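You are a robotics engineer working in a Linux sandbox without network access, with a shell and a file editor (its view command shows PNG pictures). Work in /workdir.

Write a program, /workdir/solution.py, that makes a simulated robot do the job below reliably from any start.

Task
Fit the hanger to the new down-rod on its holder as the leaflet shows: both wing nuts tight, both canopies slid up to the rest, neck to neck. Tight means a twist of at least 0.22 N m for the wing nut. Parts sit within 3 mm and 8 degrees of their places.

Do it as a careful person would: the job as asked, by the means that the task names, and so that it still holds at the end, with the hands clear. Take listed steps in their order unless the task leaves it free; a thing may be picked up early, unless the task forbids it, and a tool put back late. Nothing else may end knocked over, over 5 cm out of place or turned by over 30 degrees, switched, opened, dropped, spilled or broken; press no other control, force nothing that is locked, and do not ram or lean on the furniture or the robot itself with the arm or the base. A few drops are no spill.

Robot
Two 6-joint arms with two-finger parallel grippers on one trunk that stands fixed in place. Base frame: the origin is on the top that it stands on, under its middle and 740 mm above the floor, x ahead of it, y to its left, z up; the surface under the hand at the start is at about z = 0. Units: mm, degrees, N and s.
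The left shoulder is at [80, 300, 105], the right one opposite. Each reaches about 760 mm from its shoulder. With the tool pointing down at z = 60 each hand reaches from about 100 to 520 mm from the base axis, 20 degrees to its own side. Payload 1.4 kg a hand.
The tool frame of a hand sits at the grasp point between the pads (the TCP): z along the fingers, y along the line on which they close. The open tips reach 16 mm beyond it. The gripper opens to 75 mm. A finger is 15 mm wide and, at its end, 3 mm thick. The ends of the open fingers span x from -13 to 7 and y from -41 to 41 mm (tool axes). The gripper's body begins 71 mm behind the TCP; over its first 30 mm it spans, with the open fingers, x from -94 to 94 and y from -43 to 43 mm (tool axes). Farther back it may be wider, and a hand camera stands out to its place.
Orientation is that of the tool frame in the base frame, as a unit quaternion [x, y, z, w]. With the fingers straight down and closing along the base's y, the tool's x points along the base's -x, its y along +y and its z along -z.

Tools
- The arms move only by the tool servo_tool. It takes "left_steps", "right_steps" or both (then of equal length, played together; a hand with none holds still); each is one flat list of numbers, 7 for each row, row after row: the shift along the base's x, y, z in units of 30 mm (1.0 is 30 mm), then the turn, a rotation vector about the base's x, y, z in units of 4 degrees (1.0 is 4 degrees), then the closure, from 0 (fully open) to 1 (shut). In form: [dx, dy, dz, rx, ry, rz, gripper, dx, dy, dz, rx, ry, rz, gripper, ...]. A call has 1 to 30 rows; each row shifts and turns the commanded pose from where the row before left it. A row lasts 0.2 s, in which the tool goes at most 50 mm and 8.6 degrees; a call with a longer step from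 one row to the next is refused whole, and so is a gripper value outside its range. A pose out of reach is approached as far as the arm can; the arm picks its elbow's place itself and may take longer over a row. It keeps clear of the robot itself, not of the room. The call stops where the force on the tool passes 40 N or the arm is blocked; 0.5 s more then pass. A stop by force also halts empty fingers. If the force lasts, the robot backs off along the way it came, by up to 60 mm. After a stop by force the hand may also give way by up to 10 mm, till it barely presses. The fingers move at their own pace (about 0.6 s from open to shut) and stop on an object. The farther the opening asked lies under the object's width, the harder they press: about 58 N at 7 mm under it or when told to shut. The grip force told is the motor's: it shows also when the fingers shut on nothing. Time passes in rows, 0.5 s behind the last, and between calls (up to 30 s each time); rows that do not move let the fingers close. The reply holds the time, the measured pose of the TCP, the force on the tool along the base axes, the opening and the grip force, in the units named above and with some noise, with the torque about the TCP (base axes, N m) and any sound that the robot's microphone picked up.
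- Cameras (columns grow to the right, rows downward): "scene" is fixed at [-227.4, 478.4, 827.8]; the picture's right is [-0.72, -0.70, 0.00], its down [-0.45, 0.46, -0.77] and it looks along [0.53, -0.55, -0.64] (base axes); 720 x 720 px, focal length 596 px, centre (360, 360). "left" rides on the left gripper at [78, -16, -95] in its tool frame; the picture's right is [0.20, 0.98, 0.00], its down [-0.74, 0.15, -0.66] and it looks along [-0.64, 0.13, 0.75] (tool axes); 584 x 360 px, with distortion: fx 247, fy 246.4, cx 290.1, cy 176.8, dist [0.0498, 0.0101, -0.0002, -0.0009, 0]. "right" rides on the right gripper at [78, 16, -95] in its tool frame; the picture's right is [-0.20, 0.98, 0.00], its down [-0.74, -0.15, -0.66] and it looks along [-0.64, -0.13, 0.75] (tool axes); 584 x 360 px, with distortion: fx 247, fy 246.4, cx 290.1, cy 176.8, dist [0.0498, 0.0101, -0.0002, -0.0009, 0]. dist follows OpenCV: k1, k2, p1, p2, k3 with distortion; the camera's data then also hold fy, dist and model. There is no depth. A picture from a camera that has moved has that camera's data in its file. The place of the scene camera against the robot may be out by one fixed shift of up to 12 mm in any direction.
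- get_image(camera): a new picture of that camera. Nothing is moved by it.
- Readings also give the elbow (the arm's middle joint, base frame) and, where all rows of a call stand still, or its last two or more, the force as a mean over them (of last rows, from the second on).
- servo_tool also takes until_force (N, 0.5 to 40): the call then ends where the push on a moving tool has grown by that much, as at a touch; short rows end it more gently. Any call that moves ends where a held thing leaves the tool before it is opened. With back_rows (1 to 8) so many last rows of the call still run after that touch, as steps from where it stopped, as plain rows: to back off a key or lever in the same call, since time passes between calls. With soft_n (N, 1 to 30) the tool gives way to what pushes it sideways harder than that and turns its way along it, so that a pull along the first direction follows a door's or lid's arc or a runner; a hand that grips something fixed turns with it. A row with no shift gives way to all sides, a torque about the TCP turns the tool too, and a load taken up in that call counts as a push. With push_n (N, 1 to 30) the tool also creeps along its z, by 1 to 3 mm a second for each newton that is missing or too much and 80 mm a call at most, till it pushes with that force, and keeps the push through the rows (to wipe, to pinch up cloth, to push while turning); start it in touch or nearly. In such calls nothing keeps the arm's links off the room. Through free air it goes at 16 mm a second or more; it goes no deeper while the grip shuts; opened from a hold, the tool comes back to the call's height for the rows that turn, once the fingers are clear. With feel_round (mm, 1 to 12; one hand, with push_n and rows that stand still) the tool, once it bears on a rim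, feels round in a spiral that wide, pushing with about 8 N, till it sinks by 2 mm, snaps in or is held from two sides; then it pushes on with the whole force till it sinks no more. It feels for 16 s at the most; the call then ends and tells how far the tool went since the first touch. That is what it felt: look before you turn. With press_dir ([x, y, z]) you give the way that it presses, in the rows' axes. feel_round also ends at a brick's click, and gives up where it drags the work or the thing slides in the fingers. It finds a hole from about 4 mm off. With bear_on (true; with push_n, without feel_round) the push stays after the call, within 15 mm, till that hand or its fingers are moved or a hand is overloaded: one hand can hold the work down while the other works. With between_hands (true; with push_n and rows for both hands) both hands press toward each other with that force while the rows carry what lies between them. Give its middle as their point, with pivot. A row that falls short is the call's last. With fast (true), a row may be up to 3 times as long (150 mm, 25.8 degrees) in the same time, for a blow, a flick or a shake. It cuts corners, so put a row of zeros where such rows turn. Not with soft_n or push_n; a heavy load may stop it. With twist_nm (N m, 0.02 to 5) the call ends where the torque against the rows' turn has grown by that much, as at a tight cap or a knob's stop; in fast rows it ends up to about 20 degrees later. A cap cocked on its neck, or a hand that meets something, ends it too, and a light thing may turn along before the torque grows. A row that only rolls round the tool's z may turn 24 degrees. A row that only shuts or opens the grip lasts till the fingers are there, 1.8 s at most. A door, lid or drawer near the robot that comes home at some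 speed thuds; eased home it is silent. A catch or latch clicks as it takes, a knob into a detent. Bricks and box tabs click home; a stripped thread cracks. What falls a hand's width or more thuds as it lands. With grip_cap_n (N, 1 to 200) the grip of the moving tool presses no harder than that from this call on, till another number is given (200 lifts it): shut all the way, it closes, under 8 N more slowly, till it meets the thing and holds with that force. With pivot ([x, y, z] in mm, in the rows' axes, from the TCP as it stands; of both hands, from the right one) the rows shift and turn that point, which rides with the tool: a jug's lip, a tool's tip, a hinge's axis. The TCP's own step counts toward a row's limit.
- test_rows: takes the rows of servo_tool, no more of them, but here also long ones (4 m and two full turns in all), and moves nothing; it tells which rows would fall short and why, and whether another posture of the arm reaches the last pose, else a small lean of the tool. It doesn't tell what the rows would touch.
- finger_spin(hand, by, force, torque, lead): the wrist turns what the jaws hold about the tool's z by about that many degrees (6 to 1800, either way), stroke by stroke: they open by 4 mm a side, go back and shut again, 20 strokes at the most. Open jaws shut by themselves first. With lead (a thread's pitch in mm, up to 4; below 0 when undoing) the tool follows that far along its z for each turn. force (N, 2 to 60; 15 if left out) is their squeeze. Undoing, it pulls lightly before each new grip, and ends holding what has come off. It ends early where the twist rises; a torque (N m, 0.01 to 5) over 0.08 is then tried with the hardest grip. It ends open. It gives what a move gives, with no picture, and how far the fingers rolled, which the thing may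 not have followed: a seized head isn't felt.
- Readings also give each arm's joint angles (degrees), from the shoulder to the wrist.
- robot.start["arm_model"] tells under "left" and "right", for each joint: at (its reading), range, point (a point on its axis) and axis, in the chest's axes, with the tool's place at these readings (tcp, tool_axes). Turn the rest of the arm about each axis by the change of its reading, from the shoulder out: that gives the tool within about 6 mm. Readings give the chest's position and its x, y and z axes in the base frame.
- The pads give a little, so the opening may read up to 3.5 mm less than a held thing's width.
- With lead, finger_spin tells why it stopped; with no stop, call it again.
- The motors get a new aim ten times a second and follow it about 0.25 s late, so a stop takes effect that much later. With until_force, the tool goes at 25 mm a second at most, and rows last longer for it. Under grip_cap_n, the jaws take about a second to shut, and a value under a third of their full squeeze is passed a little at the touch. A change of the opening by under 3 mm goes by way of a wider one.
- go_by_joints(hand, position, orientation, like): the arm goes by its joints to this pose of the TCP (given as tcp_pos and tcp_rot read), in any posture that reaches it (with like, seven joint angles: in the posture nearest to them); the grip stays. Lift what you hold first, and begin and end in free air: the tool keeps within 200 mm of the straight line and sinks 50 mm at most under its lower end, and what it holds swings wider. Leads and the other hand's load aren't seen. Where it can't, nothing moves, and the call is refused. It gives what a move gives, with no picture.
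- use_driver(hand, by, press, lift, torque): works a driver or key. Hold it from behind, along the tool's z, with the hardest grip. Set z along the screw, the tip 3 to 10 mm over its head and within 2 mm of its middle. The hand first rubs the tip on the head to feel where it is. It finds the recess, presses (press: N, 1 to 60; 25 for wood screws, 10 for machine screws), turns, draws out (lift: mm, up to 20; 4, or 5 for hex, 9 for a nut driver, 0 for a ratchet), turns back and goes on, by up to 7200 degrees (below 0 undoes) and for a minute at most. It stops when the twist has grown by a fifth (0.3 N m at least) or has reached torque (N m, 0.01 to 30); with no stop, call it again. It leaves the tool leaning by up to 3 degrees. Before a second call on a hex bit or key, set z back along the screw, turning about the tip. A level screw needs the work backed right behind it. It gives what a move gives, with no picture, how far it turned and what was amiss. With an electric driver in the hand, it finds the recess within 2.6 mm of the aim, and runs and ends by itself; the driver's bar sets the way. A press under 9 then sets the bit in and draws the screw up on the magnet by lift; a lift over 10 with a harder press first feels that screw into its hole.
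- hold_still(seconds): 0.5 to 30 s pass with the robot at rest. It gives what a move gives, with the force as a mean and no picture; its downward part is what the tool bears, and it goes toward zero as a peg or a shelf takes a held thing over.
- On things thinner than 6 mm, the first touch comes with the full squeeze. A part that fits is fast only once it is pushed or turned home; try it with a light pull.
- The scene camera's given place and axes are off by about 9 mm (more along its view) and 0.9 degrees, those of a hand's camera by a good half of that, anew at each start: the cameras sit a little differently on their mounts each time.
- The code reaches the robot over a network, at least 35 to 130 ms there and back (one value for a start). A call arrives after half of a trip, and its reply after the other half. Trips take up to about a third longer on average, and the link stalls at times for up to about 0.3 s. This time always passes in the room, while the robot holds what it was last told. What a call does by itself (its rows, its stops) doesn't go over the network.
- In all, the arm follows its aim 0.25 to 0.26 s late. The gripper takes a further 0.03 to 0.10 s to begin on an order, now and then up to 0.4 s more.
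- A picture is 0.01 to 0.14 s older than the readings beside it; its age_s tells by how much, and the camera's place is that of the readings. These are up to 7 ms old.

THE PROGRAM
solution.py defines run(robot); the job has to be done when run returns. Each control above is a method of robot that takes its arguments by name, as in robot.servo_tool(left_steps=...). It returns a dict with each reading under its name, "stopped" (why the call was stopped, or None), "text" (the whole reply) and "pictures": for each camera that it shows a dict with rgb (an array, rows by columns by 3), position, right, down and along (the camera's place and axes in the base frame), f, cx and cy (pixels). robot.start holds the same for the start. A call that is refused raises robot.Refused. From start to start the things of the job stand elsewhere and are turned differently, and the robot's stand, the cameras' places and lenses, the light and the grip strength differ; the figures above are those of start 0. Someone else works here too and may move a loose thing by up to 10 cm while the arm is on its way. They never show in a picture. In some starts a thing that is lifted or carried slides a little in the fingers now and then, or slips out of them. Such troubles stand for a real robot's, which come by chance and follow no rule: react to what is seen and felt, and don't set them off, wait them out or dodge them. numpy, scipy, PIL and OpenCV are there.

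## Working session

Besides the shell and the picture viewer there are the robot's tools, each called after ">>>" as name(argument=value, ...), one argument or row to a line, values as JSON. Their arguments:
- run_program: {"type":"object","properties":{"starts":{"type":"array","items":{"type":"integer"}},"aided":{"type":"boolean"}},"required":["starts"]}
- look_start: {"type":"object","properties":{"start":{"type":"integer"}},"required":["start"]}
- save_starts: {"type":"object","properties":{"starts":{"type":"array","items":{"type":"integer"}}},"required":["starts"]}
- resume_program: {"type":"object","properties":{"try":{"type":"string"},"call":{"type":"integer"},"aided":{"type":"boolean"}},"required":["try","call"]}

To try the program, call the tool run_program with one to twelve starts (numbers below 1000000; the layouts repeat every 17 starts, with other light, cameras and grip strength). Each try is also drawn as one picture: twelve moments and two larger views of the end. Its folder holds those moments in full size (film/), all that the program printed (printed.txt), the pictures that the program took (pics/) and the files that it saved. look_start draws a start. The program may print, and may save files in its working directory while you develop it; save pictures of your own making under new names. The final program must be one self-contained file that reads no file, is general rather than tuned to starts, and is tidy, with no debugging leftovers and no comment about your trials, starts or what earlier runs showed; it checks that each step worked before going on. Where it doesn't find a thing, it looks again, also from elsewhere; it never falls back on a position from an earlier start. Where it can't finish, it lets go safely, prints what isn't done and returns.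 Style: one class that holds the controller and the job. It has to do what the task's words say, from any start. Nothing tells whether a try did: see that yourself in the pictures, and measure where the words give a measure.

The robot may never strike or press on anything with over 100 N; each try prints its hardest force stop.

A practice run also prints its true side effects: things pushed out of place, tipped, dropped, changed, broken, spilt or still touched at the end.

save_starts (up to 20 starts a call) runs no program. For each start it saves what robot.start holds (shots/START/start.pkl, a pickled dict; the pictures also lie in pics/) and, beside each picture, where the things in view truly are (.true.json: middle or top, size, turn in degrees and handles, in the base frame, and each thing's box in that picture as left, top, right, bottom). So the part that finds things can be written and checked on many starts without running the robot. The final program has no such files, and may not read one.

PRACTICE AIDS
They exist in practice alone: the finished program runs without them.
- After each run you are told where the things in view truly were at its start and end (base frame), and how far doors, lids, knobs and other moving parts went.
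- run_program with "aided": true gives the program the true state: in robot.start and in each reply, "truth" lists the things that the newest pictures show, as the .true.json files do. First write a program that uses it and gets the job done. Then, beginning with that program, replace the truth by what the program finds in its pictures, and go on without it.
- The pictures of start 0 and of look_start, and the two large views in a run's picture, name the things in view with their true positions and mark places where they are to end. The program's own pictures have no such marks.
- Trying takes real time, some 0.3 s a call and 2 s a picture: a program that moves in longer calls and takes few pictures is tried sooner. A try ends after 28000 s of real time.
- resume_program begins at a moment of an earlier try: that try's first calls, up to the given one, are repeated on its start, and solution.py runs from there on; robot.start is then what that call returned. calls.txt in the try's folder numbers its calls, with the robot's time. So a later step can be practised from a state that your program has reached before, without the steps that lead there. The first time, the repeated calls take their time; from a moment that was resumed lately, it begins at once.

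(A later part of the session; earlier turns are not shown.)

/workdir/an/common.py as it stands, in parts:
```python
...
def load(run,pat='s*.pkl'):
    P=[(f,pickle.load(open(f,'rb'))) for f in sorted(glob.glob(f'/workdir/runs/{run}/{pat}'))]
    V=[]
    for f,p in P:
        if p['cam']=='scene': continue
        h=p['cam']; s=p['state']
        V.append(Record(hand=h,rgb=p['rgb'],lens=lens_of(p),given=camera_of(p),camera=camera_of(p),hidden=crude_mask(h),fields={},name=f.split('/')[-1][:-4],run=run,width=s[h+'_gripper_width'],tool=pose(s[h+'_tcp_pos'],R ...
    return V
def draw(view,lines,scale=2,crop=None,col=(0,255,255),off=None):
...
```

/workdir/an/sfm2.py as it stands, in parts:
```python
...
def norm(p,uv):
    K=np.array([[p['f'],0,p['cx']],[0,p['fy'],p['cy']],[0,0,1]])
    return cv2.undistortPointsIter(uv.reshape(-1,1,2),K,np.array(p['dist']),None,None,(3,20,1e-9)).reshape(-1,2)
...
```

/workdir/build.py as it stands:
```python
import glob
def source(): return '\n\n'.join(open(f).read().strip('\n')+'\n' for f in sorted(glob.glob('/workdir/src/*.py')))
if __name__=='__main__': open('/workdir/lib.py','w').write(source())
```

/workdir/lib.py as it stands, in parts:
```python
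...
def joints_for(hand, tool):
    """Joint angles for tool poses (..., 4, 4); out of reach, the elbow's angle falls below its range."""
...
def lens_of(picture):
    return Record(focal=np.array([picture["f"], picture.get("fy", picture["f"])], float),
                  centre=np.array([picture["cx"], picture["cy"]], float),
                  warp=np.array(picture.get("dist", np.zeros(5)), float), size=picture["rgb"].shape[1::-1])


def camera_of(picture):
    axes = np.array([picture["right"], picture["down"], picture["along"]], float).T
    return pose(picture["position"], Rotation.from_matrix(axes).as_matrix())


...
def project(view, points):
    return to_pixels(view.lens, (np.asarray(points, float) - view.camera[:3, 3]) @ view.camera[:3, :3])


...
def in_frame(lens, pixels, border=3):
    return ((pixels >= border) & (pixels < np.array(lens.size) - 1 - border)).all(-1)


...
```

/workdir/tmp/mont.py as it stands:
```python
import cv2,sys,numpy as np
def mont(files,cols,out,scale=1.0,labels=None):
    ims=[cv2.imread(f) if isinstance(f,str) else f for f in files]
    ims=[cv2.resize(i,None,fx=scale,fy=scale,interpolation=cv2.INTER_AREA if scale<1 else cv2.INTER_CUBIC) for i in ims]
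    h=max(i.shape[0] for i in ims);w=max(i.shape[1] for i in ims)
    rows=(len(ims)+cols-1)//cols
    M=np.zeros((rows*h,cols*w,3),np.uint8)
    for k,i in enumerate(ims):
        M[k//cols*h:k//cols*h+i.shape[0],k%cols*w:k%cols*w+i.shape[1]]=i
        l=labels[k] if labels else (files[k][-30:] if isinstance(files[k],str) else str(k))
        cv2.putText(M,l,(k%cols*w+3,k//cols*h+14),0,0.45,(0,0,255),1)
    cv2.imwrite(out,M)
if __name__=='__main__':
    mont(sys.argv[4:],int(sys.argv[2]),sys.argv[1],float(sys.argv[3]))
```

>>> run_program(
  starts=[18,17,24,23,19,31],
  aided=true,
)

```text
start 18: the program ran to its end; ended at 159 s after 98 calls; force stops 1, the hardest at 92 N; side effects: none; picture: runs/008_start18/film.png
truly, at the start (base frame, mm): hanger bolt middle [197.0, 239.0, 21.0], turned -169.0 degrees; hanger bolt middle [232.0, 170.0, 21.0], turned -157.0 degrees; hanger strap middle [400.0, 294.0, 2.0], turned -100.0 degrees; new down-rod middle [407.0, -78.0, 9.0], turned 75.0 degrees; brass bush middle [471.0, 369.0, 9.0], turned 97.0 degrees; rubber reel middle [505.0, 566.0, 14.0], turned -43.0 degrees; hanger strap middle [369.0, 150.0, 2.0], turned -113.0 degrees; wide washer middle [351.0, 506.0, 9.0], turned -65.0 degrees; wide washer middle [421.0, 512.0, 9.0], turned -108.0 degrees; new canopy middle [217.0, -195.0, 26.0], turned -67.0 degrees; new canopy middle [332.0, -291.0, 26.0], turned -59.0 degrees; wing nut middle [579.0, 472.0, 9.0], turned -26.0 degrees; wing nut middle [565.0, 407.0, 9.0], turned 25.0 degrees; yellow test lead middle [287.0, 700.0, 3.0]; yellow plug middle [399.0, 642.0, 7.0], turned -90.0 degrees; black plug middle [399.0, 817.0, 7.0], turned -90.0 degrees
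truly, at the end (base frame, mm): hanger bolt middle [197.0, 239.0, 21.0], turned -169.0 degrees; hanger bolt middle [232.0, 170.0, 21.0], turned -157.0 degrees; hanger strap middle [400.0, 294.0, 2.0], turned -100.0 degrees; new down-rod middle [407.0, -78.0, 9.0], turned 75.0 degrees; brass bush middle [471.0, 369.0, 9.0], turned 97.0 degrees; rubber reel middle [505.0, 566.0, 14.0], turned -43.0 degrees; hanger strap middle [369.0, 150.0, 2.0], turned -113.0 degrees; new canopy middle [217.0, -195.0, 26.0], turned -67.0 degrees; new canopy middle [332.0, -291.0, 26.0], turned -59.0 degrees; wing nut middle [579.0, 472.0, 9.0], turned -26.0 degrees; wing nut middle [565.0, 407.0, 9.0], turned 25.0 degrees; yellow plug middle [399.0, 642.0, 7.0], turned -90.0 degrees; yellow plug middle [399.0, 758.0, 7.0], turned -90.0 degrees; yellow test lead middle [287.0, 700.0, 3.0]; black plug middle [399.0, 817.0, 7.0], turned -90.0 degrees; hanger leaflet middle [606.0, 150.0, 214.0], turned -90.0 degrees
0.34 -0.26  0.34]
fix [ 1.4  -0.12  1.65  0.33 -0.01 -0.21]
fix [-0.08  1.51 -1.91  0.52  0.36 -0.55]
fix [ 0.77 -0.9  -2.62 -0.26 -0.25 -0.7 ]
fix [-1.38 -0.18 -1.47  0.44  0.2  -0.87]
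fix [ 2.23 -1.99  2.4  -0.58 -0.19 -0.27]
fix [-2.1  -2.61 -0.63  0.    0.38 -0.36]
new canopy [ 1.2  -0.26 -0.34  0.11 -0.29  0.36]
new canopy [ 1.66 -1.08 -0.78 -0.03  0.14 -0.35]
new down-rod [-0.55 -4.18  2.68 -0.59 -0.11 -0.36]
fix [-0.99 -2.01  1.02 -0.02 -0.13 -0.72]
fix [-1.57 -2.95  3.54 -0.36  0.12  0.56]
fix [-0.27 -1.84 -0.8  -0.43 -0.25  0.57]
fix [-2.15 -1.01  2.15  0.19 -0.37 -0.94]
hanger strap [-1.03  0.63  1.81 -0.2  -0.41 -0.55]
fix [-2.41 -2.39 -1.49  0.36  0.47 -1.  ]
brass bush [ 1.4  -0.8   2.14 -0.24 -0.62  0.47]
fix [-0.74 -1.99  1.05 -0.34 -0.23 -0.2 ]
hanger bolt [ 1.    0.13  0.52 -0.05 -0.78 -0.52]
fix [-0.35  2.52  0.53  0.31 -0.3   0.34]
hanger strap [-0.66 -0.42 -0.14 -0.11 -0.26 -0.86]
hanger strap [ 1.   -0.95  2.01  0.01 -0.39 -0.14]
fix [-2.31 -0.06  0.85  0.35  0.07  0.08]
rubber reel [-1.51 -1.26 -1.39 -0.12 -0.06  0.71]
brass bush [ 2.71 -1.58  0.94 -0.23 -0.39  0.1 ]
fix [ 0.55 -3.15 -0.23 -0.44  0.31  0.7 ]
wing nut [ 0.2   1.6   2.19  0.78 -1.23 -0.5 ]
wing nut [-1.82 -1.85 -0.45 -0.54  0.43  0.58]
wing nut [ 3.82  0.05  2.63 -0.16 -0.76  0.82]
rubber reel [ 0.5   0.05  1.84 -0.08  0.05  0.14]
stopped on the way: stopped in row 30 (left hand): the force on the tool passed its limit at 92 N (the readings are from after the stop); the commanded pose is now the measured one
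time_s: 158.6
left_tcp_pos: [562.5, 498.7, 46.6]
left_tcp_rot: [0.106, 0.98, 0.134, 0.105]
left_contact_force: [-10.4, -6.8, 16.0]
left_torque: [-0.61, -0.92, -0.18]
left_gripper_width: 74.8
left_gripper_force: 0.3
left_joint angles: [-16.4, 70.0, 0.0, 13.7, 79.1, 99.4, -30.1]
left_elbow: [316.1, 376.4, 196.0]
right_tcp_pos: [399.4, -297.5, 130.6]
right_tcp_rot: [0.005, 1.0, 0.004, 0.004]
right_contact_force: [0.0, 0.3, 0.4]
right_torque: [-0.02, 0.0, 0.04]
right_gripper_width: 75.0
right_gripper_force: 0.1
right_joint angles: [0.2, 24.9, 0.0, 72.9, 81.9, 89.6, 0.8]
right_elbow: [191.6, -300.4, 345.0]
left joints allow a turn about the tool's z of: [90.0, 0.0]
chest position: [0.1, -0.1, 104.8]
chest axes: [[1.0, 0.0, 0.0004], [0.0, 1.0, 0.0003], [-0.0004, -0.0003, 1.0]]
stops so far: 1, the hardest at 92 N
stopped in row 30 (left hand): the force on the tool passed its limit at 92 N (the readings are from after the stop); the commanded pose is now the measured one

start 17: the program ran to its end; ended at 304 s after 189 calls; force stops 0; side effects: none; picture: runs/008_start17/film.png
truly, at the start (base frame, mm): hanger bolt middle [467.0, 48.0, 21.0], turned 70.0 degrees; hanger bolt middle [255.0, 270.0, 21.0], turned 145.0 degrees; hanger strap middle [315.0, 15.0, 14.0], turned -77.0 degrees; new down-rod middle [251.0, -219.0, 9.0], turned 81.0 degrees; brass bush middle [555.0, 98.0, 9.0], turned 55.0 degrees; rubber reel middle [579.0, 330.0, 9.0], turned -83.0 degrees; hanger strap middle [355.0, -228.0, 2.0], turned -81.0 degrees; wide washer middle [428.0, 187.0, 9.0], turned -98.0 degrees; new canopy middle [438.0, -401.0, 26.0], turned 11.0 degrees; wing nut middle [209.0, 141.0, 9.0], turned -107.0 degrees; wing nut middle [384.0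, -72.0, 9.0], turned 161.0 degrees; yellow plug middle [399.0, 342.0, 7.0], turned -90.0 degrees; yellow test lead middle [287.0, 400.0, 3.0]; yellow plug middle [399.0, 458.0, 7.0], turned -90.0 degrees; hanger leaflet middle [606.0, -150.0, 214.0], turned -90.0 degrees; black plug middle [399.0, 517.0, 7.0], turned -90.0 degrees
truly, at the end (base frame, mm): hanger bolt middle [467.0, 48.0, 21.0], turned 70.0 degrees; hanger bolt middle [255.0, 270.0, 21.0], turned 145.0 degrees; new down-rod middle [251.0, -219.0, 9.0], turned 81.0 degrees; brass bush middle [555.0, 98.0, 9.0], turned 55.0 degrees; rubber reel middle [579.0, 330.0, 9.0], turned -83.0 degrees; hanger strap middle [355.0, -228.0, 2.0], turned -81.0 degrees; wide washer middle [428.0, 187.0, 9.0], turned -98.0 degrees; wide washer middle [331.0, 155.0, 9.0], turned -66.0 degrees; new canopy middle [353.0, -646.0, 26.0], turned 138.0 degrees; new canopy middle [438.0, -401.0, 26.0], turned 11.0 degrees; wing nut middle [209.0, 141.0, 9.0], turned -107.0 degrees; wing nut middle [384.0, -72.0, 9.0], turned 161.0 degrees; yellow test lead middle [287.0, 400.0, 3.0]; yellow plug middle [399.0, 458.0, 7.0], turned -90.0 degrees; black plug middle [399.0, 517.0, 7.0], turned -90.0 degrees; yellow plug middle [399.0, 342.0, 7.0], turned -90.0 degrees
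 0.44]
fix [ 3.45 -1.62  1.46 -0.74 -0.89 -0.53]
hanger strap [-0.1  -0.9   1.41  0.06  0.16  0.6 ]
fix [ 0.22 -0.93  0.53 -0.2   0.22 -0.76]
fix [ 1.04  0.29  0.23  0.25 -0.2  -0.73]
wide washer [ 1.78  0.94 -0.23  0.09 -0.24 -0.44]
wide washer [ 3.94 -0.65  0.63  0.07 -0.82  0.03]
wide washer [ 1.44 -1.13 -1.12  0.29 -0.21  0.34]
rubber reel [ 3.84 -2.2  -0.83  0.28 -0.58 -0.56]
brass bush [ 0.83  1.9   1.4   0.   -0.2  -0.41]
right 46 views
new canopy [-0.95 -0.74  0.95  0.01 -0.11 -0.66]
hanger strap [ 0.68 -1.31  1.39 -0.32  0.39  0.68]
fix [-1.36 -2.63 -1.56 -0.58  0.28  0.61]
fix [-0.45  0.76  1.22  0.42 -0.03 -0.44]
fix [-0.14  0.49 -0.84 -0.43 -0.13 -0.65]
fix [-0.91 -1.4  -0.23 -0.05  0.41 -0.72]
wing nut [ 0.72 -0.25 -0.46  0.18 -0.15 -0.81]
fix [ 1.23  0.17  0.47 -0.17 -0.34  0.05]
fix [-0.55  1.43  0.05 -0.08 -0.24 -0.53]
fix [-0.64  0.53  1.22 -0.24 -0.12  0.57]
fix [ 2.44 -1.58 -1.01 -0.21  0.07  0.3 ]
fix [ 1.74 -2.24 -1.05 -0.24  0.07  0.61]
fix [ 1.49  0.06  2.06  0.36  0.21 -0.93]
wing nut [ 2.34  0.72  0.7   0.39 -0.05  0.43]
wide washer [ 1.18 -1.76  1.79 -0.45 -0.66  0.12]
fix [ 0.69 -1.42  0.28 -0.44  0.19 -0.08]
hanger bolt [-0.61 -1.77 -0.08 -0.7   0.06  0.76]
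fix [ 0.27 -0.31  1.26 -0.28 -0.31  0.61]
hanger bolt [ 1.26 -1.    1.28  0.27  0.31 -0.66]
wing nut [ 2.72 -0.09  1.75  0.47 -0.54  0.45]
hanger strap [-0.84  0.65 -0.72  0.36  0.26 -0.61]
hanger strap [-0.02 -0.41  0.1   0.15 -0.6  -0.48]
fix [-0.02  0.86  1.31  0.42 -0.17 -0.66]
fix [ 1.13  0.25  2.12 -0.3  -0.41  0.62]
fix [ 2.68  1.96  2.15 -0.2  -0.18  0.88]
hanger strap [ 0.31  0.01  0.67 -0.35  0.11  0.46]
new down-rod [ 2.46  0.95  0.74  0.79 -0.37 -0.12]
new down-rod [ 2.27  1.28  0.17  0.19 -0.19  0.18]
fix [ 1.65  0.57  1.98  0.32 -0.32  0.32]
fix [ 0.48  0.2  -0.78 -0.19 -0.4  -0.66]
fix [ 1.71  0.08  0.54 -0.21  0.19  0.93]
fix [ 1.75  0.55 -0.07  0.16 -0.26  0.11]
fix [ 0.08 -1.53  1.02 -0.71  0.08 -0.41]
fix [ 0.67 -1.06 -0.75 -0.55  0.23  0.49]
new canopy [-0.39  0.85 -0.88  0.31  0.26 -0.45]
fix [-0.62 -0.21 -0.19  0.18  0.42 -0.09]
fix [ 2.96 -1.15  0.72 -0.07 -0.19 -0.54]
fix [ 2.89 -0.22  1.04  0.12 -0.34 -0.09]
fix [ 2.68 -1.78  2.04  0.29  0.02 -0.87]
wing nut [ 1.86 -1.16  1.61  0.11  0.19 -0.47]
fix [ 0.3  -0.62  1.02  0.15  0.26 -0.35]
fix [ 1.85  0.08  0.67  0.24 -0.07  0.7 ]
fix [ 1.41 -2.28 -0.74  0.34 -0.11 -0.59]
wide washer [-0.87 -0.91  0.85  0.07  0.37 -0.3 ]
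fix [-0.34  2.49  5.5   0.68 -0.   -0.54]
fix [ 1.77 -1.84  0.84 -0.22 -0.4   0.4 ]

start 24: the program ran to its end; ended at 190 s after 120 calls; force stops 1, the hardest at 40 N; side effects: none; picture: runs/008_start24/film.png
truly, at the start (base frame, mm): hanger bolt middle [570.0, -7.0, 21.0], turned 134.0 degrees; hanger bolt middle [260.0, -219.0, 21.0], turned -129.0 degrees; hanger strap middle [269.0, -356.0, 2.0], turned -81.0 degrees; new down-rod middle [181.0, -676.0, 9.0], turned 61.0 degrees; rubber reel middle [600.0, -108.0, 9.0], turned 96.0 degrees; hanger strap middle [384.0, -519.0, 2.0], turned -72.0 degrees; wide washer middle [385.0, -88.0, 9.0], turned -62.0 degrees; wide washer middle [378.0, -163.0, 9.0], turned -106.0 degrees; new canopy middle [438.0, -694.0, 26.0], turned 129.0 degrees; new canopy middle [342.0, -783.0, 26.0], turned 101.0 degrees; wing nut middle [503.0, 18.0, 9.0], turned -18.0 degrees; wing nut middle [448.0, -128.0, 17.0], turned -70.0 degrees; black plug middle [399.0, 217.0, 7.0], turned -90.0 degrees; yellow plug middle [399.0, 158.0, 7.0], turned -90.0 degrees; hanger leaflet middle [606.0, -450.0, 214.0], turned -90.0 degrees; yellow test lead middle [287.0, 100.0, 3.0]
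truly, at the end (base frame, mm): hanger bolt middle [570.0, -7.0, 21.0], turned 134.0 degrees; hanger bolt middle [260.0, -219.0, 21.0], turned -129.0 degrees; hanger strap middle [269.0, -356.0, 2.0], turned -81.0 degrees; new down-rod middle [181.0, -676.0, 9.0], turned 61.0 degrees; brass bush middle [312.0, -21.0, 9.0], turned 83.0 degrees; rubber reel middle [677.0, -101.0, 9.0], turned 103.0 degrees; hanger strap middle [384.0, -519.0, 2.0], turned -72.0 degrees; wide washer middle [385.0, -88.0, 9.0], turned -62.0 degrees; wide washer middle [378.0, -163.0, 9.0], turned -106.0 degrees; new canopy middle [438.0, -694.0, 26.0], turned 129.0 degrees; new canopy middle [342.0, -783.0, 26.0], turned 101.0 degrees; wing nut middle [448.0, -128.0, 17.0], turned -70.0 degrees; yellow plug middle [399.0, 42.0, 7.0], turned -90.0 degrees; yellow plug middle [399.0, 158.0, 7.0], turned -90.0 degrees; yellow test lead middle [287.0, 100.0, 3.0]; black plug middle [399.0, 217.0, 7.0], turned -90.0 degrees
33 -0.04 -0.16]
brass bush [-0.77 -1.47  0.09 -0.27  0.39  0.71]
brass bush [ 0.29  0.51 -0.6   0.33 -0.36  0.72]
fix [ 0.58  2.1   0.41  0.29  0.08 -0.52]
wide washer [ 0.32  2.1   0.27  0.11  0.13 -0.46]
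wide washer [ 1.3   0.31  1.19 -0.1  -0.16  0.38]
fix [ 3.87 -0.54  0.33 -0.15 -0.38 -0.49]
fix [ 0.93  1.68 -0.93  0.17  0.2  -0.41]
fix [ 1.53  3.89 -0.26  0.55 -0.28 -0.33]
hanger strap [0.   1.   1.07 0.12 0.09 0.53]
fix [ 1.64 -1.46  0.71 -0.76 -0.15  0.7 ]
fix [ 1.86 -0.91  0.43 -0.19 -0.6   0.3 ]
hanger strap [-1.36  0.13  0.21  0.1   0.03 -0.83]
fix [ 1.19 -1.57  2.21  0.07 -0.05  0.54]
hanger strap [ 2.26 -1.97  1.28 -0.64 -0.18  0.83]
hanger strap [-2.68  0.83  0.38  0.27  0.47  0.43]
fix [-1.67 -1.33  0.03 -0.2   0.01  0.2 ]
fix [ 1.72  0.66  0.44 -0.38 -0.12  0.65]
fix [ 0.9   0.59  1.12  0.42  0.23 -0.64]
fix [ 0.66 -0.    0.66 -0.39 -0.06  0.52]
hanger bolt [-0.37 -1.34  1.06 -0.27  0.02 -0.29]
fix [-0.19 -1.65  1.3  -0.47 -0.24 -0.36]
wide washer [-0.32  1.43 -0.4   0.4   0.2   0.15]
fix [ 2.19 -0.52  1.46  0.22 -0.93  0.51]
wide washer [-2.26 -1.57 -2.32 -0.4   0.27  0.29]
wing nut [-1.38  1.79  0.15  0.04  0.98 -0.53]
fix [ 0.34  1.3   0.14  0.38  0.05 -0.61]
wing nut [-1.37 -2.69  1.66 -0.11  0.29  0.48]
hanger bolt [ 0.29  1.06  3.16  0.41  0.01 -0.57]
rubber reel [ 1.21  1.93  2.82  0.41 -0.23 -0.35]
stopped on the way: stopped in row 19 (right hand): the force on the tool passed its limit at 40 N (the readings are from after the stop); the commanded pose is now the measured one
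time_s: 190.2
left_tcp_pos: [199.7, 449.3, 200.2]
left_tcp_rot: [-0.382, 0.92, 0.031, 0.077]
left_contact_force: [0.1, 0.0, -0.3]
left_torque: [0.0, 0.01, 0.01]
left_gripper_width: 75.0
left_gripper_force: 0.0
left_joint angles: [-46.8, -11.1, 0.0, 96.3, 85.3, 89.6, -1.7]
left_elbow: [39.1, 279.1, 364.8]
right_tcp_pos: [577.3, -61.3, 114.6]
right_tcp_rot: [0.166, 0.934, 0.295, 0.113]
right_contact_force: [2.5, 0.8, -4.3]
right_torque: [0.05, 0.09, -0.04]
right_gripper_width: 75.0
right_gripper_force: 0.1
right_joint angles: [15.1, 62.4, 0.0, 20.3, 69.0, 65.5, 41.6]
right_elbow: [304.6, -235.2, 228.5]
right joints allow a turn about the tool's z of: [70.0, 0.0]
chest position: [0.1, -0.1, 105.0]
chest axes: [[1.0, 0.0, -0.0001], [0.0, 1.0, 0.0], [0.0001, 0.0, 1.0]]
stops so far: 1, the hardest at 40 N
stopped in row 19 (right hand): the force on the tool passed its limit at 40 N (the readings are from after the stop); the commanded pose is now the measured one

start 23: the program ran to its end; ended at 325 s after 187 calls; force stops 0; side effects: none; picture: runs/008_start23/film.png
truly, at the start (base frame, mm): hanger bolt middle [449.0, 437.0, 21.0], turned 110.0 degrees; hanger bolt middle [404.0, 20.0, 5.0], turned -179.0 degrees; hanger strap middle [287.0, 159.0, 2.0], turned -106.0 degrees; new down-rod middle [354.0, -338.0, 9.0], turned 105.0 degrees; brass bush middle [203.0, 320.0, 9.0], turned 87.0 degrees; rubber reel middle [409.0, 186.0, 9.0], turned -136.0 degrees; hanger strap middle [314.0, -44.0, 9.0], turned -84.0 degrees; wide washer middle [337.0, 359.0, 13.0], turned -113.0 degrees; wide washer middle [395.0, 356.0, 9.0], turned -81.0 degrees; new canopy middle [467.0, -118.0, 26.0], turned 97.0 degrees; new canopy middle [111.0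, -158.0, 26.0], turned -60.0 degrees; wing nut middle [486.0, 58.0, 17.0], turned 178.0 degrees; yellow plug middle [399.0, 492.0, 7.0], turned -90.0 degrees; yellow test lead middle [287.0, 550.0, 3.0]; yellow plug middle [399.0, 608.0, 7.0], turned -90.0 degrees; hanger leaflet middle [606.0, 0.0, 214.0], turned -90.0 degrees
truly, at the end (base frame, mm): hanger bolt middle [449.0, 437.0, 21.0], turned 110.0 degrees; hanger bolt middle [404.0, 20.0, 5.0], turned -179.0 degrees; hanger strap middle [287.0, 159.0, 2.0], turned -106.0 degrees; new down-rod middle [354.0, -338.0, 9.0], turned 105.0 degrees; brass bush middle [203.0, 320.0, 9.0], turned 87.0 degrees; rubber reel middle [409.0, 186.0, 9.0], turned -136.0 degrees; hanger strap middle [314.0, -44.0, 9.0], turned -84.0 degrees; wide washer middle [337.0, 359.0, 13.0], turned -113.0 degrees; wide washer middle [395.0, 356.0, 9.0], turned -81.0 degrees; new canopy middle [467.0, -118.0, 26.0], turned 97.0 degrees; new canopy middle [111.0, -158.0, 26.0], turned -60.0 degrees; wing nut middle [227.0, 446.0, 9.0], turned 136.0 degrees; wing nut middle [486.0, 58.0, 17.0], turned 178.0 degrees; yellow test lead middle [287.0, 550.0, 3.0]; yellow plug middle [399.0, 492.0, 7.0], turned -90.0 degrees; yellow plug middle [399.0, 608.0, 7.0], turned -90.0 degrees
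0.05  0.01 -0.73]
fix [ 2.78 -2.97  1.05 -0.5  -0.4  -0.54]
fix [ 2.14  0.24  3.42 -0.19 -0.49  0.76]
fix [ 1.35  0.01 -0.27  0.7   0.1  -0.46]
fix [ 2.16  0.31  2.18 -0.35  0.19  0.72]
hanger strap [ 1.03  2.08  2.4   0.36 -0.46  0.01]
fix [ 2.22 -0.25  0.59  0.41 -0.22 -0.76]
fix [ 2.88  2.59 -0.4   0.59 -0.11 -0.46]
fix [ 0.35 -0.16  0.79 -0.09 -0.32  0.1 ]
new canopy [-0.14  2.26  0.9   0.27  0.07 -0.16]
fix [ 1.54 -1.25 -0.01 -0.02 -0.35 -0.28]
wide washer [ 2.47 -1.66  0.36 -0.14 -0.18 -0.82]
hanger bolt [ 3.09  2.    1.45  0.27 -0.47 -0.14]
rubber reel [ 2.33 -0.88  0.2  -0.52 -0.25 -0.56]
brass bush [ 4.62 -0.01  0.4   0.31 -1.12  0.14]
wide washer [ 3.24  1.47  1.27  0.53 -0.82  0.44]
wing nut [ 3.61  3.15  0.79  0.59 -0.58 -0.52]
wing nut [ 1.82 -0.61 -0.3  -0.49 -0.14  0.42]
right 38 views
fix [-0.34 -2.75  0.21 -0.31 -0.36 -0.2 ]
fix [ 3.18  1.03  0.54  0.21 -0.35  0.41]
fix [ 0.28 -0.02  0.49  0.01  0.16  0.52]
fix [-0.7  -0.27  0.63 -0.11  0.1   0.77]
fix [ 0.61 -1.2   0.6  -0.47  0.15  0.42]
new down-rod [-0.97  1.09 -1.29 -0.24  0.2   0.65]
fix [ 1.23 -1.87  0.26  0.26 -0.39 -0.69]
fix [-0.58 -1.49 -0.18 -0.12  0.05 -0.42]
fix [ 0.52 -0.98 -2.47 -0.45 -0.31  0.48]
wing nut [-1.17  3.67  2.07  0.72 -0.02 -0.54]
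fix [-1.83  2.18  2.61  0.55  0.17 -0.58]
fix [ 0.57 -1.74 -0.78 -0.54 -0.25 -0.36]
fix [ 1.89 -1.24 -0.46 -0.67 -0.1   0.44]
fix [ 1.2   2.    1.61 -0.15 -0.5   0.61]
fix [ 1.62 -0.4  -1.5  -0.28 -0.25  0.46]
new canopy [-0.78  1.37  0.16  0.33 -0.    0.37]
fix [-4.36 -1.89 -0.06 -0.07  0.07 -0.42]
fix [-0.94  0.69  1.34  0.6  -0.03 -0.53]
fix [-2.39 -2.17 -1.81 -0.75 -0.11  0.69]
fix [-1.88 -1.41  0.58  0.21  0.14 -0.56]
fix [-0.93 -3.07  0.97 -0.31 -0.14 -0.1 ]
fix [-2.3  -1.99 -4.04 -0.82  0.01  0.59]
rubber reel [ 1.07 -0.05  1.38  0.52 -0.29 -0.42]
rubber reel [ 0.32 -1.24 -2.34  0.45  0.27 -0.88]
fix [-1.96 -1.99  1.04  0.6   0.05 -0.62]
wing nut [-0.45  0.64  2.68  0.01 -0.53  0.59]
fix [-0.88 -0.54  2.88  0.35 -0.   -0.52]
hanger bolt [-1.22 -1.24  0.03  0.59 -0.18 -0.71]
fix [ 2.72  3.44  0.91  0.71 -0.39  0.59]
fix [ 0.01  1.65  0.18  0.24 -0.12  0.03]
fix [ 0.23  0.49  1.08  0.09 -0.54  0.86]
hanger bolt [-0.41  0.32 -0.58 -0.17 -0.47  0.97]
hanger strap [-0.43  0.27 -2.18 -0.05  0.1  -0.17]
new canopy [ 0.52 -0.68  0.39 -0.44 -0.05 -0.77]
fix [ 1.25 -0.65  2.04  0.02 -0.51  0.28]
hanger strap [-0.3  -1.07  0.55 -0.08  0.07  0.23]
fix [-0.75  4.22  2.04  0.69 -0.37  0.39]
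new down-rod [-0.17 -1.15  0.5   0.34 -0.04 -0.37]

start 19: the program ran to its end; ended at 308 s after 198 calls; force stops 0; side effects: none; picture: runs/008_start19/film.png
truly, at the start (base frame, mm): hanger bolt middle [457.0, 183.0, 21.0], turned -1.0 degrees; hanger bolt middle [387.0, -289.0, 21.0], turned 118.0 degrees; hanger strap middle [309.0, -97.0, 14.0], turned -100.0 degrees; new down-rod middle [354.0, -549.0, 9.0], turned -87.0 degrees; brass bush middle [479.0, -45.0, 9.0], turned 35.0 degrees; rubber reel middle [405.0, -134.0, 9.0], turned -148.0 degrees; hanger strap middle [303.0, -239.0, 9.0], turned -90.0 degrees; wide washer middle [403.0, 118.0, 9.0], turned -93.0 degrees; wide washer middle [333.0, 48.0, 13.0], turned -60.0 degrees; new canopy middle [409.0, -372.0, 26.0], turned -98.0 degrees; new canopy middle [602.0, -620.0, 26.0], turned 93.0 degrees; wing nut middle [423.0, -20.0, 6.0], turned -144.0 degrees; wing nut middle [209.0, -96.0, 9.0], turned -168.0 degrees; yellow plug middle [399.0, 242.0, 7.0], turned -90.0 degrees; yellow plug middle [399.0, 358.0, 7.0], turned -90.0 degrees; yellow test lead middle [287.0, 300.0, 3.0]
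truly, at the end (base frame, mm): hanger bolt middle [457.0, 183.0, 21.0], turned -1.0 degrees; hanger bolt middle [387.0, -289.0, 21.0], turned 118.0 degrees; hanger strap middle [309.0, -97.0, 14.0], turned -100.0 degrees; new down-rod middle [354.0, -549.0, 9.0], turned -87.0 degrees; brass bush middle [479.0, -45.0, 9.0], turned 35.0 degrees; rubber reel middle [405.0, -134.0, 9.0], turned -148.0 degrees; hanger strap middle [303.0, -239.0, 9.0], turned -90.0 degrees; wide washer middle [403.0, 118.0, 9.0], turned -93.0 degrees; wide washer middle [333.0, 48.0, 13.0], turned -60.0 degrees; new canopy middle [409.0, -372.0, 26.0], turned -98.0 degrees; new canopy middle [602.0, -620.0, 26.0], turned 93.0 degrees; wing nut middle [209.0, -96.0, 9.0], turned -168.0 degrees; yellow test lead middle [287.0, 300.0, 3.0]; yellow plug middle [399.0, 242.0, 7.0], turned -90.0 degrees; hanger leaflet middle [606.0, -250.0, 214.0], turned -90.0 degrees

wide washer [-1.65 -0.92  0.08  0.19 -0.1  -1.  ]
right 54 views
fix [-0.48  0.96  1.06 -0.15  0.13 -0.67]
hanger bolt [-2.27 -0.33 -0.76  0.1   0.16 -1.08]
fix [-0.32 -1.82  0.12  0.18 -0.   -1.18]
rubber reel [ 0.97 -0.94 -0.71 -0.13 -0.07  0.44]
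brass bush [ 1.19 -1.07  0.87 -0.09 -0.23 -0.38]
fix [ 1.72 -1.92 -0.13 -0.09 -0.33  0.18]
fix [ 2.16  0.65  2.33  0.2  -0.36  0.68]
fix [ 1.08 -0.34  1.51  0.32 -0.38 -1.17]
wing nut [-1.77  1.5   0.36  0.76  0.04 -0.37]
wide washer [ 0.1   0.14  0.82  0.13  0.14 -0.98]
hanger strap [ 1.99  1.42  0.75  0.23 -0.4   0.56]
fix [-0.22  1.55  1.87  0.63 -0.1  -0.51]
fix [ 1.05  1.7   1.2  -0.3  -0.4   0.7 ]
fix [-0.97  0.26 -0.05 -0.28  0.32  0.98]
fix [-1.13  0.86  0.9   0.35  0.23  0.31]
new canopy [ 3.72  0.63  0.75 -0.05 -0.57  0.86]
hanger strap [-0.64  0.52  0.46 -0.03  0.04 -0.38]
hanger bolt [ 2.14 -0.44  1.57 -0.13 -0.68 -0.02]
brass bush [ 0.85 -0.85  1.26 -0.26 -0.25 -0.38]
fix [ 0.36  0.28  0.83 -0.23 -0.21  0.56]
fix [ 1.57  1.58  1.23  0.49 -0.11 -1.01]
hanger strap [ 1.04 -0.2   0.88 -0.12  0.11  0.39]
fix [-0.91  1.25  0.9   0.2   0.14 -0.16]
wide washer [ 0.   -1.81 -0.23 -0.18  0.39 -1.08]
wing nut [ 0.8  -0.8  -0.02 -0.23 -0.15 -0.06]
fix [ 0.56 -0.34  0.1  -0.25  0.13 -0.31]
fix [-0.24 -0.25  0.37 -0.21  0.09  0.64]
fix [ 0.77 -0.56  0.75 -0.27 -0.01 -0.01]
rubber reel [-0.39  0.28  1.48 -0.21  0.11  0.88]
fix [-0.06 -1.65 -0.23 -0.32  0.12 -0.2 ]
wide washer [ 1.28  1.84  2.61  0.46  0.25 -0.06]
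fix [ 0.84 -0.45  2.95 -0.11 -0.09  0.51]
wide washer [ 0.13 -1.93 -0.38 -0.2   0.19  0.5 ]
fix [ 0.14  0.69  1.62  0.33 -0.01 -0.53]
fix [ 2.16 -0.44  1.3   0.4   0.08 -0.92]
fix [ 0.58  0.91  1.03  0.63 -0.1  -0.57]
fix [-0.8   1.05  1.27  0.3   0.51 -0.2 ]
fix [ 0.7   1.77  0.21  0.3  -0.03 -0.46]
fix [-0.86  1.58  0.48  0.35  0.51 -0.54]
fix [ 0.02  1.1   2.46  0.36 -0.55  0.19]
fix [-0.28 -1.56  0.38  0.01 -0.2   0.64]
wing nut [ 0.52  1.31  0.89 -0.23 -0.12 -0.96]
wing nut [-0.13 -0.77  1.96  0.14 -0.04 -1.34]
hanger strap [-0.19 -0.13  2.12  0.15 -0.07 -0.07]
new down-rod [-0.28 -2.48  1.05 -0.31 -0.05 -0.08]
fix [-0.72  0.54  1.02  0.6  -0.06 -0.17]
new down-rod [-1.88 -0.37  0.74  0.22  0.27  0.86]
fix [-2.26 -0.39 -0.18  0.45  0.46 -0.81]
fix [-0.3   2.24  0.03  0.56  0.02 -0.37]
fix [ 0.1   0.06  0.25 -0.27  0.02 -0.8 ]
fix [-2.01 -0.95 -0.57  0.23  0.12 -0.9 ]
fix [ 0.52  0.61  0.13 -0.28  0.35  0.96]
fix [-0.02  0.01  1.34 -0.3   0.18  0.87]
new canopy [-1.39 -1.75  0.73 -0.31  0.01  0.67]

start 31: the program ran to its end; ended at 160 s after 102 calls; force stops 1, the hardest at 47 N; side effects: none; picture: runs/008_start31/film.png
truly, at the start (base frame, mm): hanger bolt middle [611.0, 395.0, 21.0], turned 80.0 degrees; hanger bolt middle [318.0, 497.0, 21.0], turned 156.0 degrees; hanger strap middle [388.0, 91.0, 2.0], turned -101.0 degrees; new down-rod middle [142.0, -35.0, 9.0], turned -94.0 degrees; brass bush middle [464.0, 380.0, 17.0], turned 17.0 degrees; rubber reel middle [456.0, 280.0, 13.0], turned -150.0 degrees; hanger strap middle [305.0, 69.0, 12.0], turned -70.0 degrees; wide washer middle [322.0, 393.0, 9.0], turned -105.0 degrees; wide washer middle [408.0, 367.0, 9.0], turned -71.0 degrees; new canopy middle [251.0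, -335.0, 26.0], turned 69.0 degrees; new canopy middle [589.0, -327.0, 26.0], turned -32.0 degrees; wing nut middle [432.0, 413.0, 17.0], turned -3.0 degrees; wing nut middle [465.0, 98.0, 17.0], turned -97.0 degrees; yellow plug middle [399.0, 542.0, 7.0], turned -90.0 degrees; hanger leaflet middle [606.0, 47.0, 214.0], turned -90.0 degrees; yellow test lead middle [287.0, 600.0, 3.0]
truly, at the end (base frame, mm): hanger bolt middle [611.0, 395.0, 21.0], turned 80.0 degrees; hanger bolt middle [318.0, 497.0, 21.0], turned 156.0 degrees; hanger strap middle [388.0, 91.0, 2.0], turned -101.0 degrees; new down-rod middle [142.0, -35.0, 9.0], turned -94.0 degrees; brass bush middle [464.0, 380.0, 17.0], turned 17.0 degrees; rubber reel middle [456.0, 280.0, 13.0], turned -150.0 degrees; hanger strap middle [305.0, 69.0, 12.0], turned -70.0 degrees; wide washer middle [322.0, 393.0, 9.0], turned -105.0 degrees; wide washer middle [408.0, 367.0, 9.0], turned -71.0 degrees; new canopy middle [251.0, -335.0, 26.0], turned 69.0 degrees; new canopy middle [589.0, -327.0, 26.0], turned -32.0 degrees; wing nut middle [432.0, 413.0, 17.0], turned -3.0 degrees; wing nut middle [465.0, 98.0, 17.0], turned -97.0 degrees; yellow plug middle [399.0, 542.0, 7.0], turned -90.0 degrees; yellow plug middle [399.0, 658.0, 7.0], turned -90.0 degrees; hanger leaflet middle [606.0, 47.0, 214.0], turned -90.0 degrees
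 -0.04  0.65]
fix [-0.9  -0.14  0.49  0.21 -0.15 -0.64]
rubber reel [ 1.25 -0.27  0.01 -0.62 -0.19  0.83]
fix [ 0.07 -0.37  0.86 -0.21 -0.44 -0.31]
fix [-2.45  1.75 -0.14  0.2   0.43  0.1 ]
wing nut [ 1.7  -1.73  1.41 -0.22 -0.24  0.12]
fix [ 0.53 -0.32  1.66  0.16 -0.47 -0.8 ]
hanger strap [ 1.63 -0.12  0.16 -0.06  0.22  0.62]
hanger strap [-0.46  0.23  0.76  0.03  0.31  0.32]
fix [ 0.42  1.64  0.55  0.21  0.19 -0.2 ]
fix [ 2.56 -1.63  0.48 -0.34 -0.27 -0.1 ]
rubber reel [ 2.73  1.17  2.71  0.28 -0.35  0.06]
fix [ 1.32 -1.52  1.25 -0.48 -0.16  0.56]
fix [ 1.83  0.6   1.7   0.55 -0.13 -0.75]
brass bush [-1.05 -0.32 -0.22  0.13  0.24 -0.82]
wing nut [ 0.83  1.53  0.24  0.61  0.13 -0.79]
fix [-1.08  2.98 -1.11  0.51 -0.27 -0.38]
fix [-1.13 -0.22 -0.31 -0.43  0.02  0.59]
fix [-1.5   1.51  1.5   0.02  0.39  0.23]
fix [ 0.28 -2.71  1.73 -0.38  0.07  0.66]
fix [-1.18 -0.17 -1.55  0.09  0.09 -0.97]
fix [ 1.32  0.33  1.38 -0.23  0.17  0.91]
new down-rod [-0.25 -0.9   0.74 -0.63 -0.25  0.21]
fix [-0.81  0.27 -0.86 -0.33 -0.23  0.64]
new down-rod [ 1.41 -0.12  0.5  -0.55 -0.25  0.7 ]
hanger strap [ 1.05 -1.39  1.26  0.13 -0.51  0.31]
fix [-1.39  0.07 -0.7   0.19 -0.06  0.62]
hanger strap [ 0.56  0.81 -0.6  -0.42 -0.09 -0.63]
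fix [-1.98 -1.69 -1.69  0.21  0.46  0.8 ]
hanger bolt [ 2.1   2.42  1.85  0.52 -0.47 -0.06]
stopped on the way: stopped in row 28 (left hand): the force on the tool passed its limit at 47 N (the readings are from after the stop); the commanded pose is now the measured one
time_s: 159.9
left_tcp_pos: [600.1, 400.8, 110.4]
left_tcp_rot: [-0.422, 0.874, -0.097, 0.219]
left_contact_force: [-12.8, -2.5, 1.3]
left_torque: [0.26, -0.98, 0.2]
left_gripper_width: 74.3
left_gripper_force: 0.0
left_joint angles: [-15.2, 52.2, 0.0, 35.4, 65.3, 83.9, 37.8]
left_elbow: [279.3, 358.6, 266.4]
right_tcp_pos: [399.7, -297.0, 130.9]
right_tcp_rot: [0.005, 1.0, 0.005, 0.004]
right_contact_force: [0.2, -0.4, -0.3]
right_torque: [0.01, 0.02, -0.02]
right_gripper_width: 75.1
right_gripper_force: 0.1
right_joint angles: [0.1, 24.9, 0.0, 72.7, 81.9, 89.4, 0.8]
right_elbow: [189.4, -299.3, 345.4]
left joints allow a turn about the tool's z of: [160.0, -80.0]
chest position: [0.0, -0.0, 105.2]
chest axes: [[1.0, -0.0001, 0.0001], [0.0001, 1.0, 0.0001], [-0.0001, -0.0001, 1.0]]
stops so far: 1, the hardest at 47 N
stopped in row 28 (left hand): the force on the tool passed its limit at 47 N (the readings are from after the stop); the commanded pose is now the measured one
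```

```bash
cd /workdir; ls runs/008_start18/film; python - <<'E'
import cv2,sys,glob
sys.path.insert(0,'tmp')
from mont import mont
ims=[cv2.imread(sorted(glob.glob(f'runs/008_start{k}/film/*'))[-1]) for k in (18,24,31)]
print(ims[0].shape)
mont(ims,3,'tmp/a.png',400/ims[0].shape[1])
E
```

```text
00_0s.png
01_5s.png
02_26s.png
03_38s.png
04_51s.png
05_64s.png
06_83s.png
07_96s.png
08_109s.png
09_122s.png
10_147s.png
11_159s.png
(400, 640, 3)
```

View /workdir/runs/008_start18/film.png

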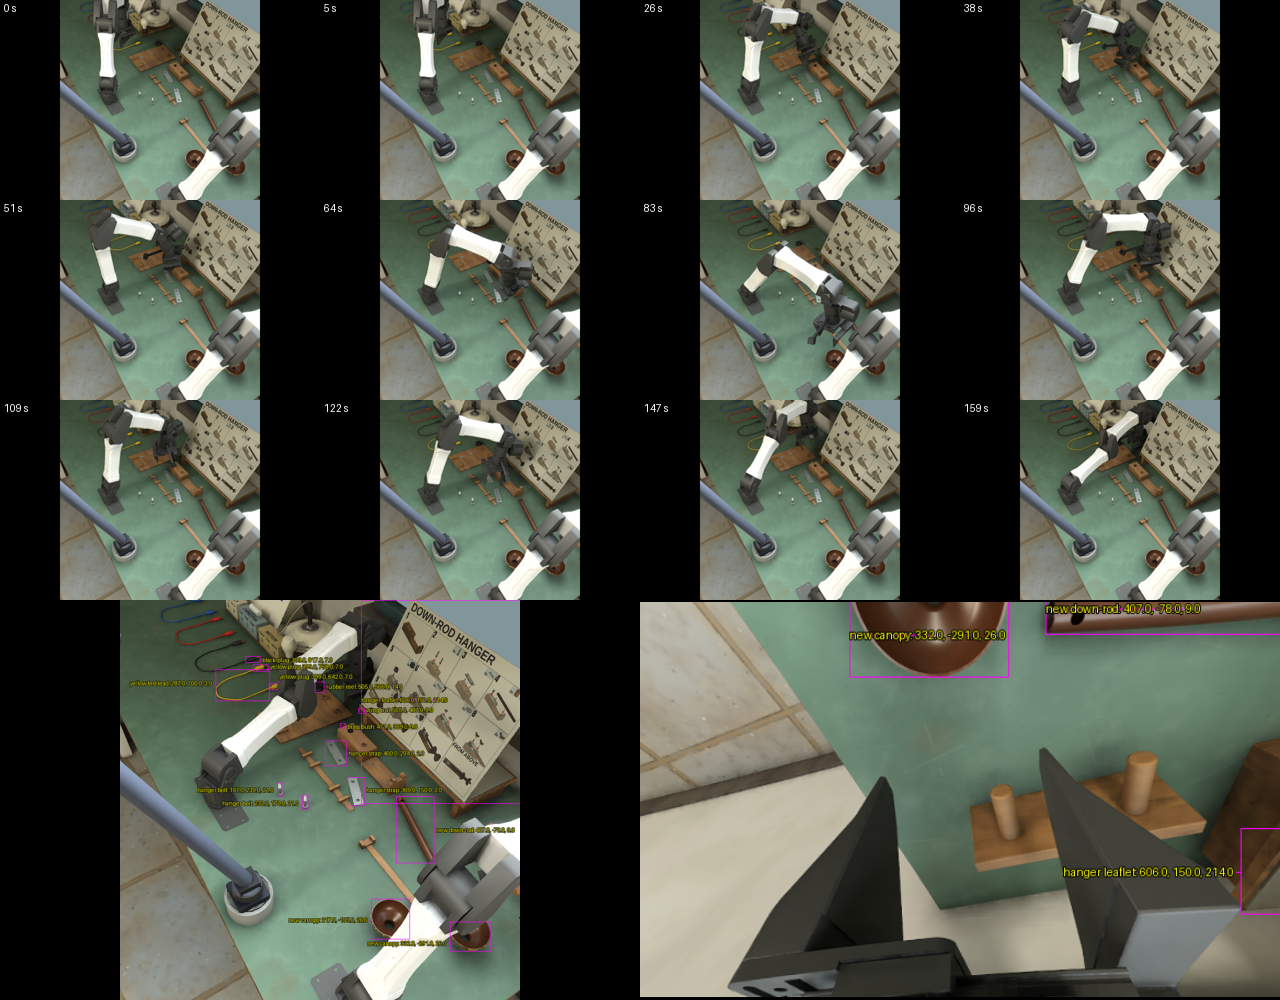

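```bash
cd /workdir; cat > an/z.py <<'E'
from common import *
LS=[-150,150,-250,150,150,50,0,-450,50,150,-400,-100,-100,150,47,-250,51]
out=[]
for k in (17,18,19,23,24,31):
    for v in load(f'008_start{k}'):
        P=np.array([640,LS[k%17]+157+300,100.]); px=project(v,P); d=(P-v.camera[:3,3])@v.camera[:3,2]
        if d>0 and in_frame(v.lens,px,20) and px[1]<260: out.append((px[1],k,v))
out.sort(key=lambda t:t[0]); print(len(out))
ims=[np.ascontiguousarray((255*(v.rgb[::-1,::-1,::-1]/255.)**.7).astype(np.uint8)) for _,k,v in out[:4]]
for k in (24,19):
    p=pickle.load(open(f'/workdir/runs/008_start{k}/s000.pkl','rb')); v=Record(rgb=p['rgb'],lens=lens_of(p),camera=camera_of(p)); c=project(v,np.array([600,LS[k%17]+157+330,100.])); ims.append(draw(v,[],2,(c[0]-146,c[1]-110,c[0]+146,c[1]+70)))
mont(ims,2,'/workdir/tmp/a.png')
E
cd an; python z.py
```

```text
56
```

View /workdir/tmp/a.png

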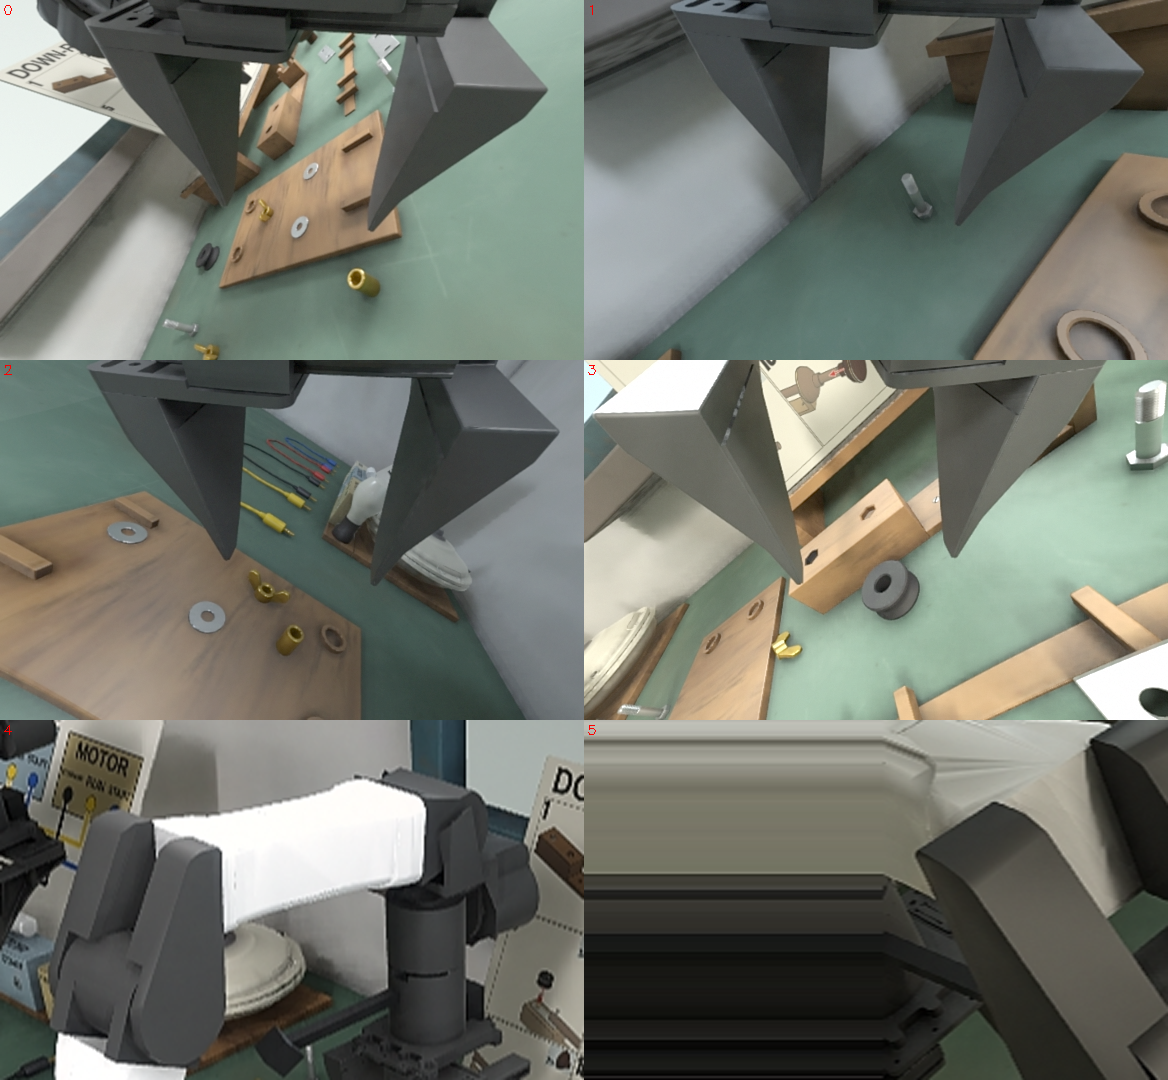

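```bash
cd /workdir; tail -2 runs/008_start31/calls.txt | cut -c1-300; cat > an/z.py <<'E'
from common import *
for k in (17,18,19,23,24,31):
    V=load(f'008_start{k}'); q=np.array([joints_for(v.hand,v.tool) for v in V]); print(k,np.sort(q[:,2])[:12].round(), q[-1])
L=sum([pickle.load(open(f'/workdir/runs/008_start{k}/log.pk','rb')) for k in (17,19,23)],[])
L=[l for l in L if l[5]>0]; q0,qa,q1,F=(np.array([l[i] for l in L]) for i in (1,2,3,4))
for lo,hi in ((0,30),(30,40),(40,50),(50,70),(70,180)):
    m=(q1[:,2]>lo)&(q1[:,2]<=hi); print(lo,hi,m.sum(),'F',np.linalg.norm(F[m],axis=1).mean().round(1),np.linalg.norm(F[m],axis=1).max().round(1))
E=(qa-q1)*np.sign(qa-q0); print('lag',np.median(E,0),E.std(0)); print('bias',(qa-q1).mean(0))
E
cd an; python z.py
```

```text
101 153.5 s get_image
102 159.9 s servo_tool
17 [26. 32. 42. 43. 44. 46. 47. 49. 50. 51. 51. 54.] [-32.73  24.39  79.    49.84  -8.66 -78.46]
18 [41. 42. 48. 50. 50. 64. 67. 69. 71. 75. 77. 77.] [28.28 51.18 41.58 67.42  2.52 27.95]
19 [36. 37. 37. 39. 40. 44. 44. 49. 52. 54. 54. 55.] [-21.97  14.21  95.4   68.57  -7.07  83.62]
23 [29. 30. 35. 46. 48. 49. 50. 53. 54. 54. 55. 57.] [  0.34 -15.38 131.9   42.8   -6.63 -85.97]
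24 [44. 54. 55. 56. 57. 57. 59. 60. 61. 63. 66. 69.] [17.78 44.32 60.52 41.06 -1.43 -5.2 ]
31 [53. 61. 67. 71. 71. 73. 73. 73. 73. 74. 78. 79.] [  5.25  47.82  53.34  57.26 -11.94  62.87]
0 30 3 F 4.3 7.4
30 40 6 F 8.0 10.8
40 50 14 F 5.8 10.8
50 70 58 F 5.9 10.2
70 180 180 F 3.9 8.7
lag [0.03 0.15 0.07 0.37 0.42 0.41] [0.13 0.37 0.54 0.39 0.23 0.29]
bias [-0.02  0.1  -0.08 -0.04 -0.    0.01]
```

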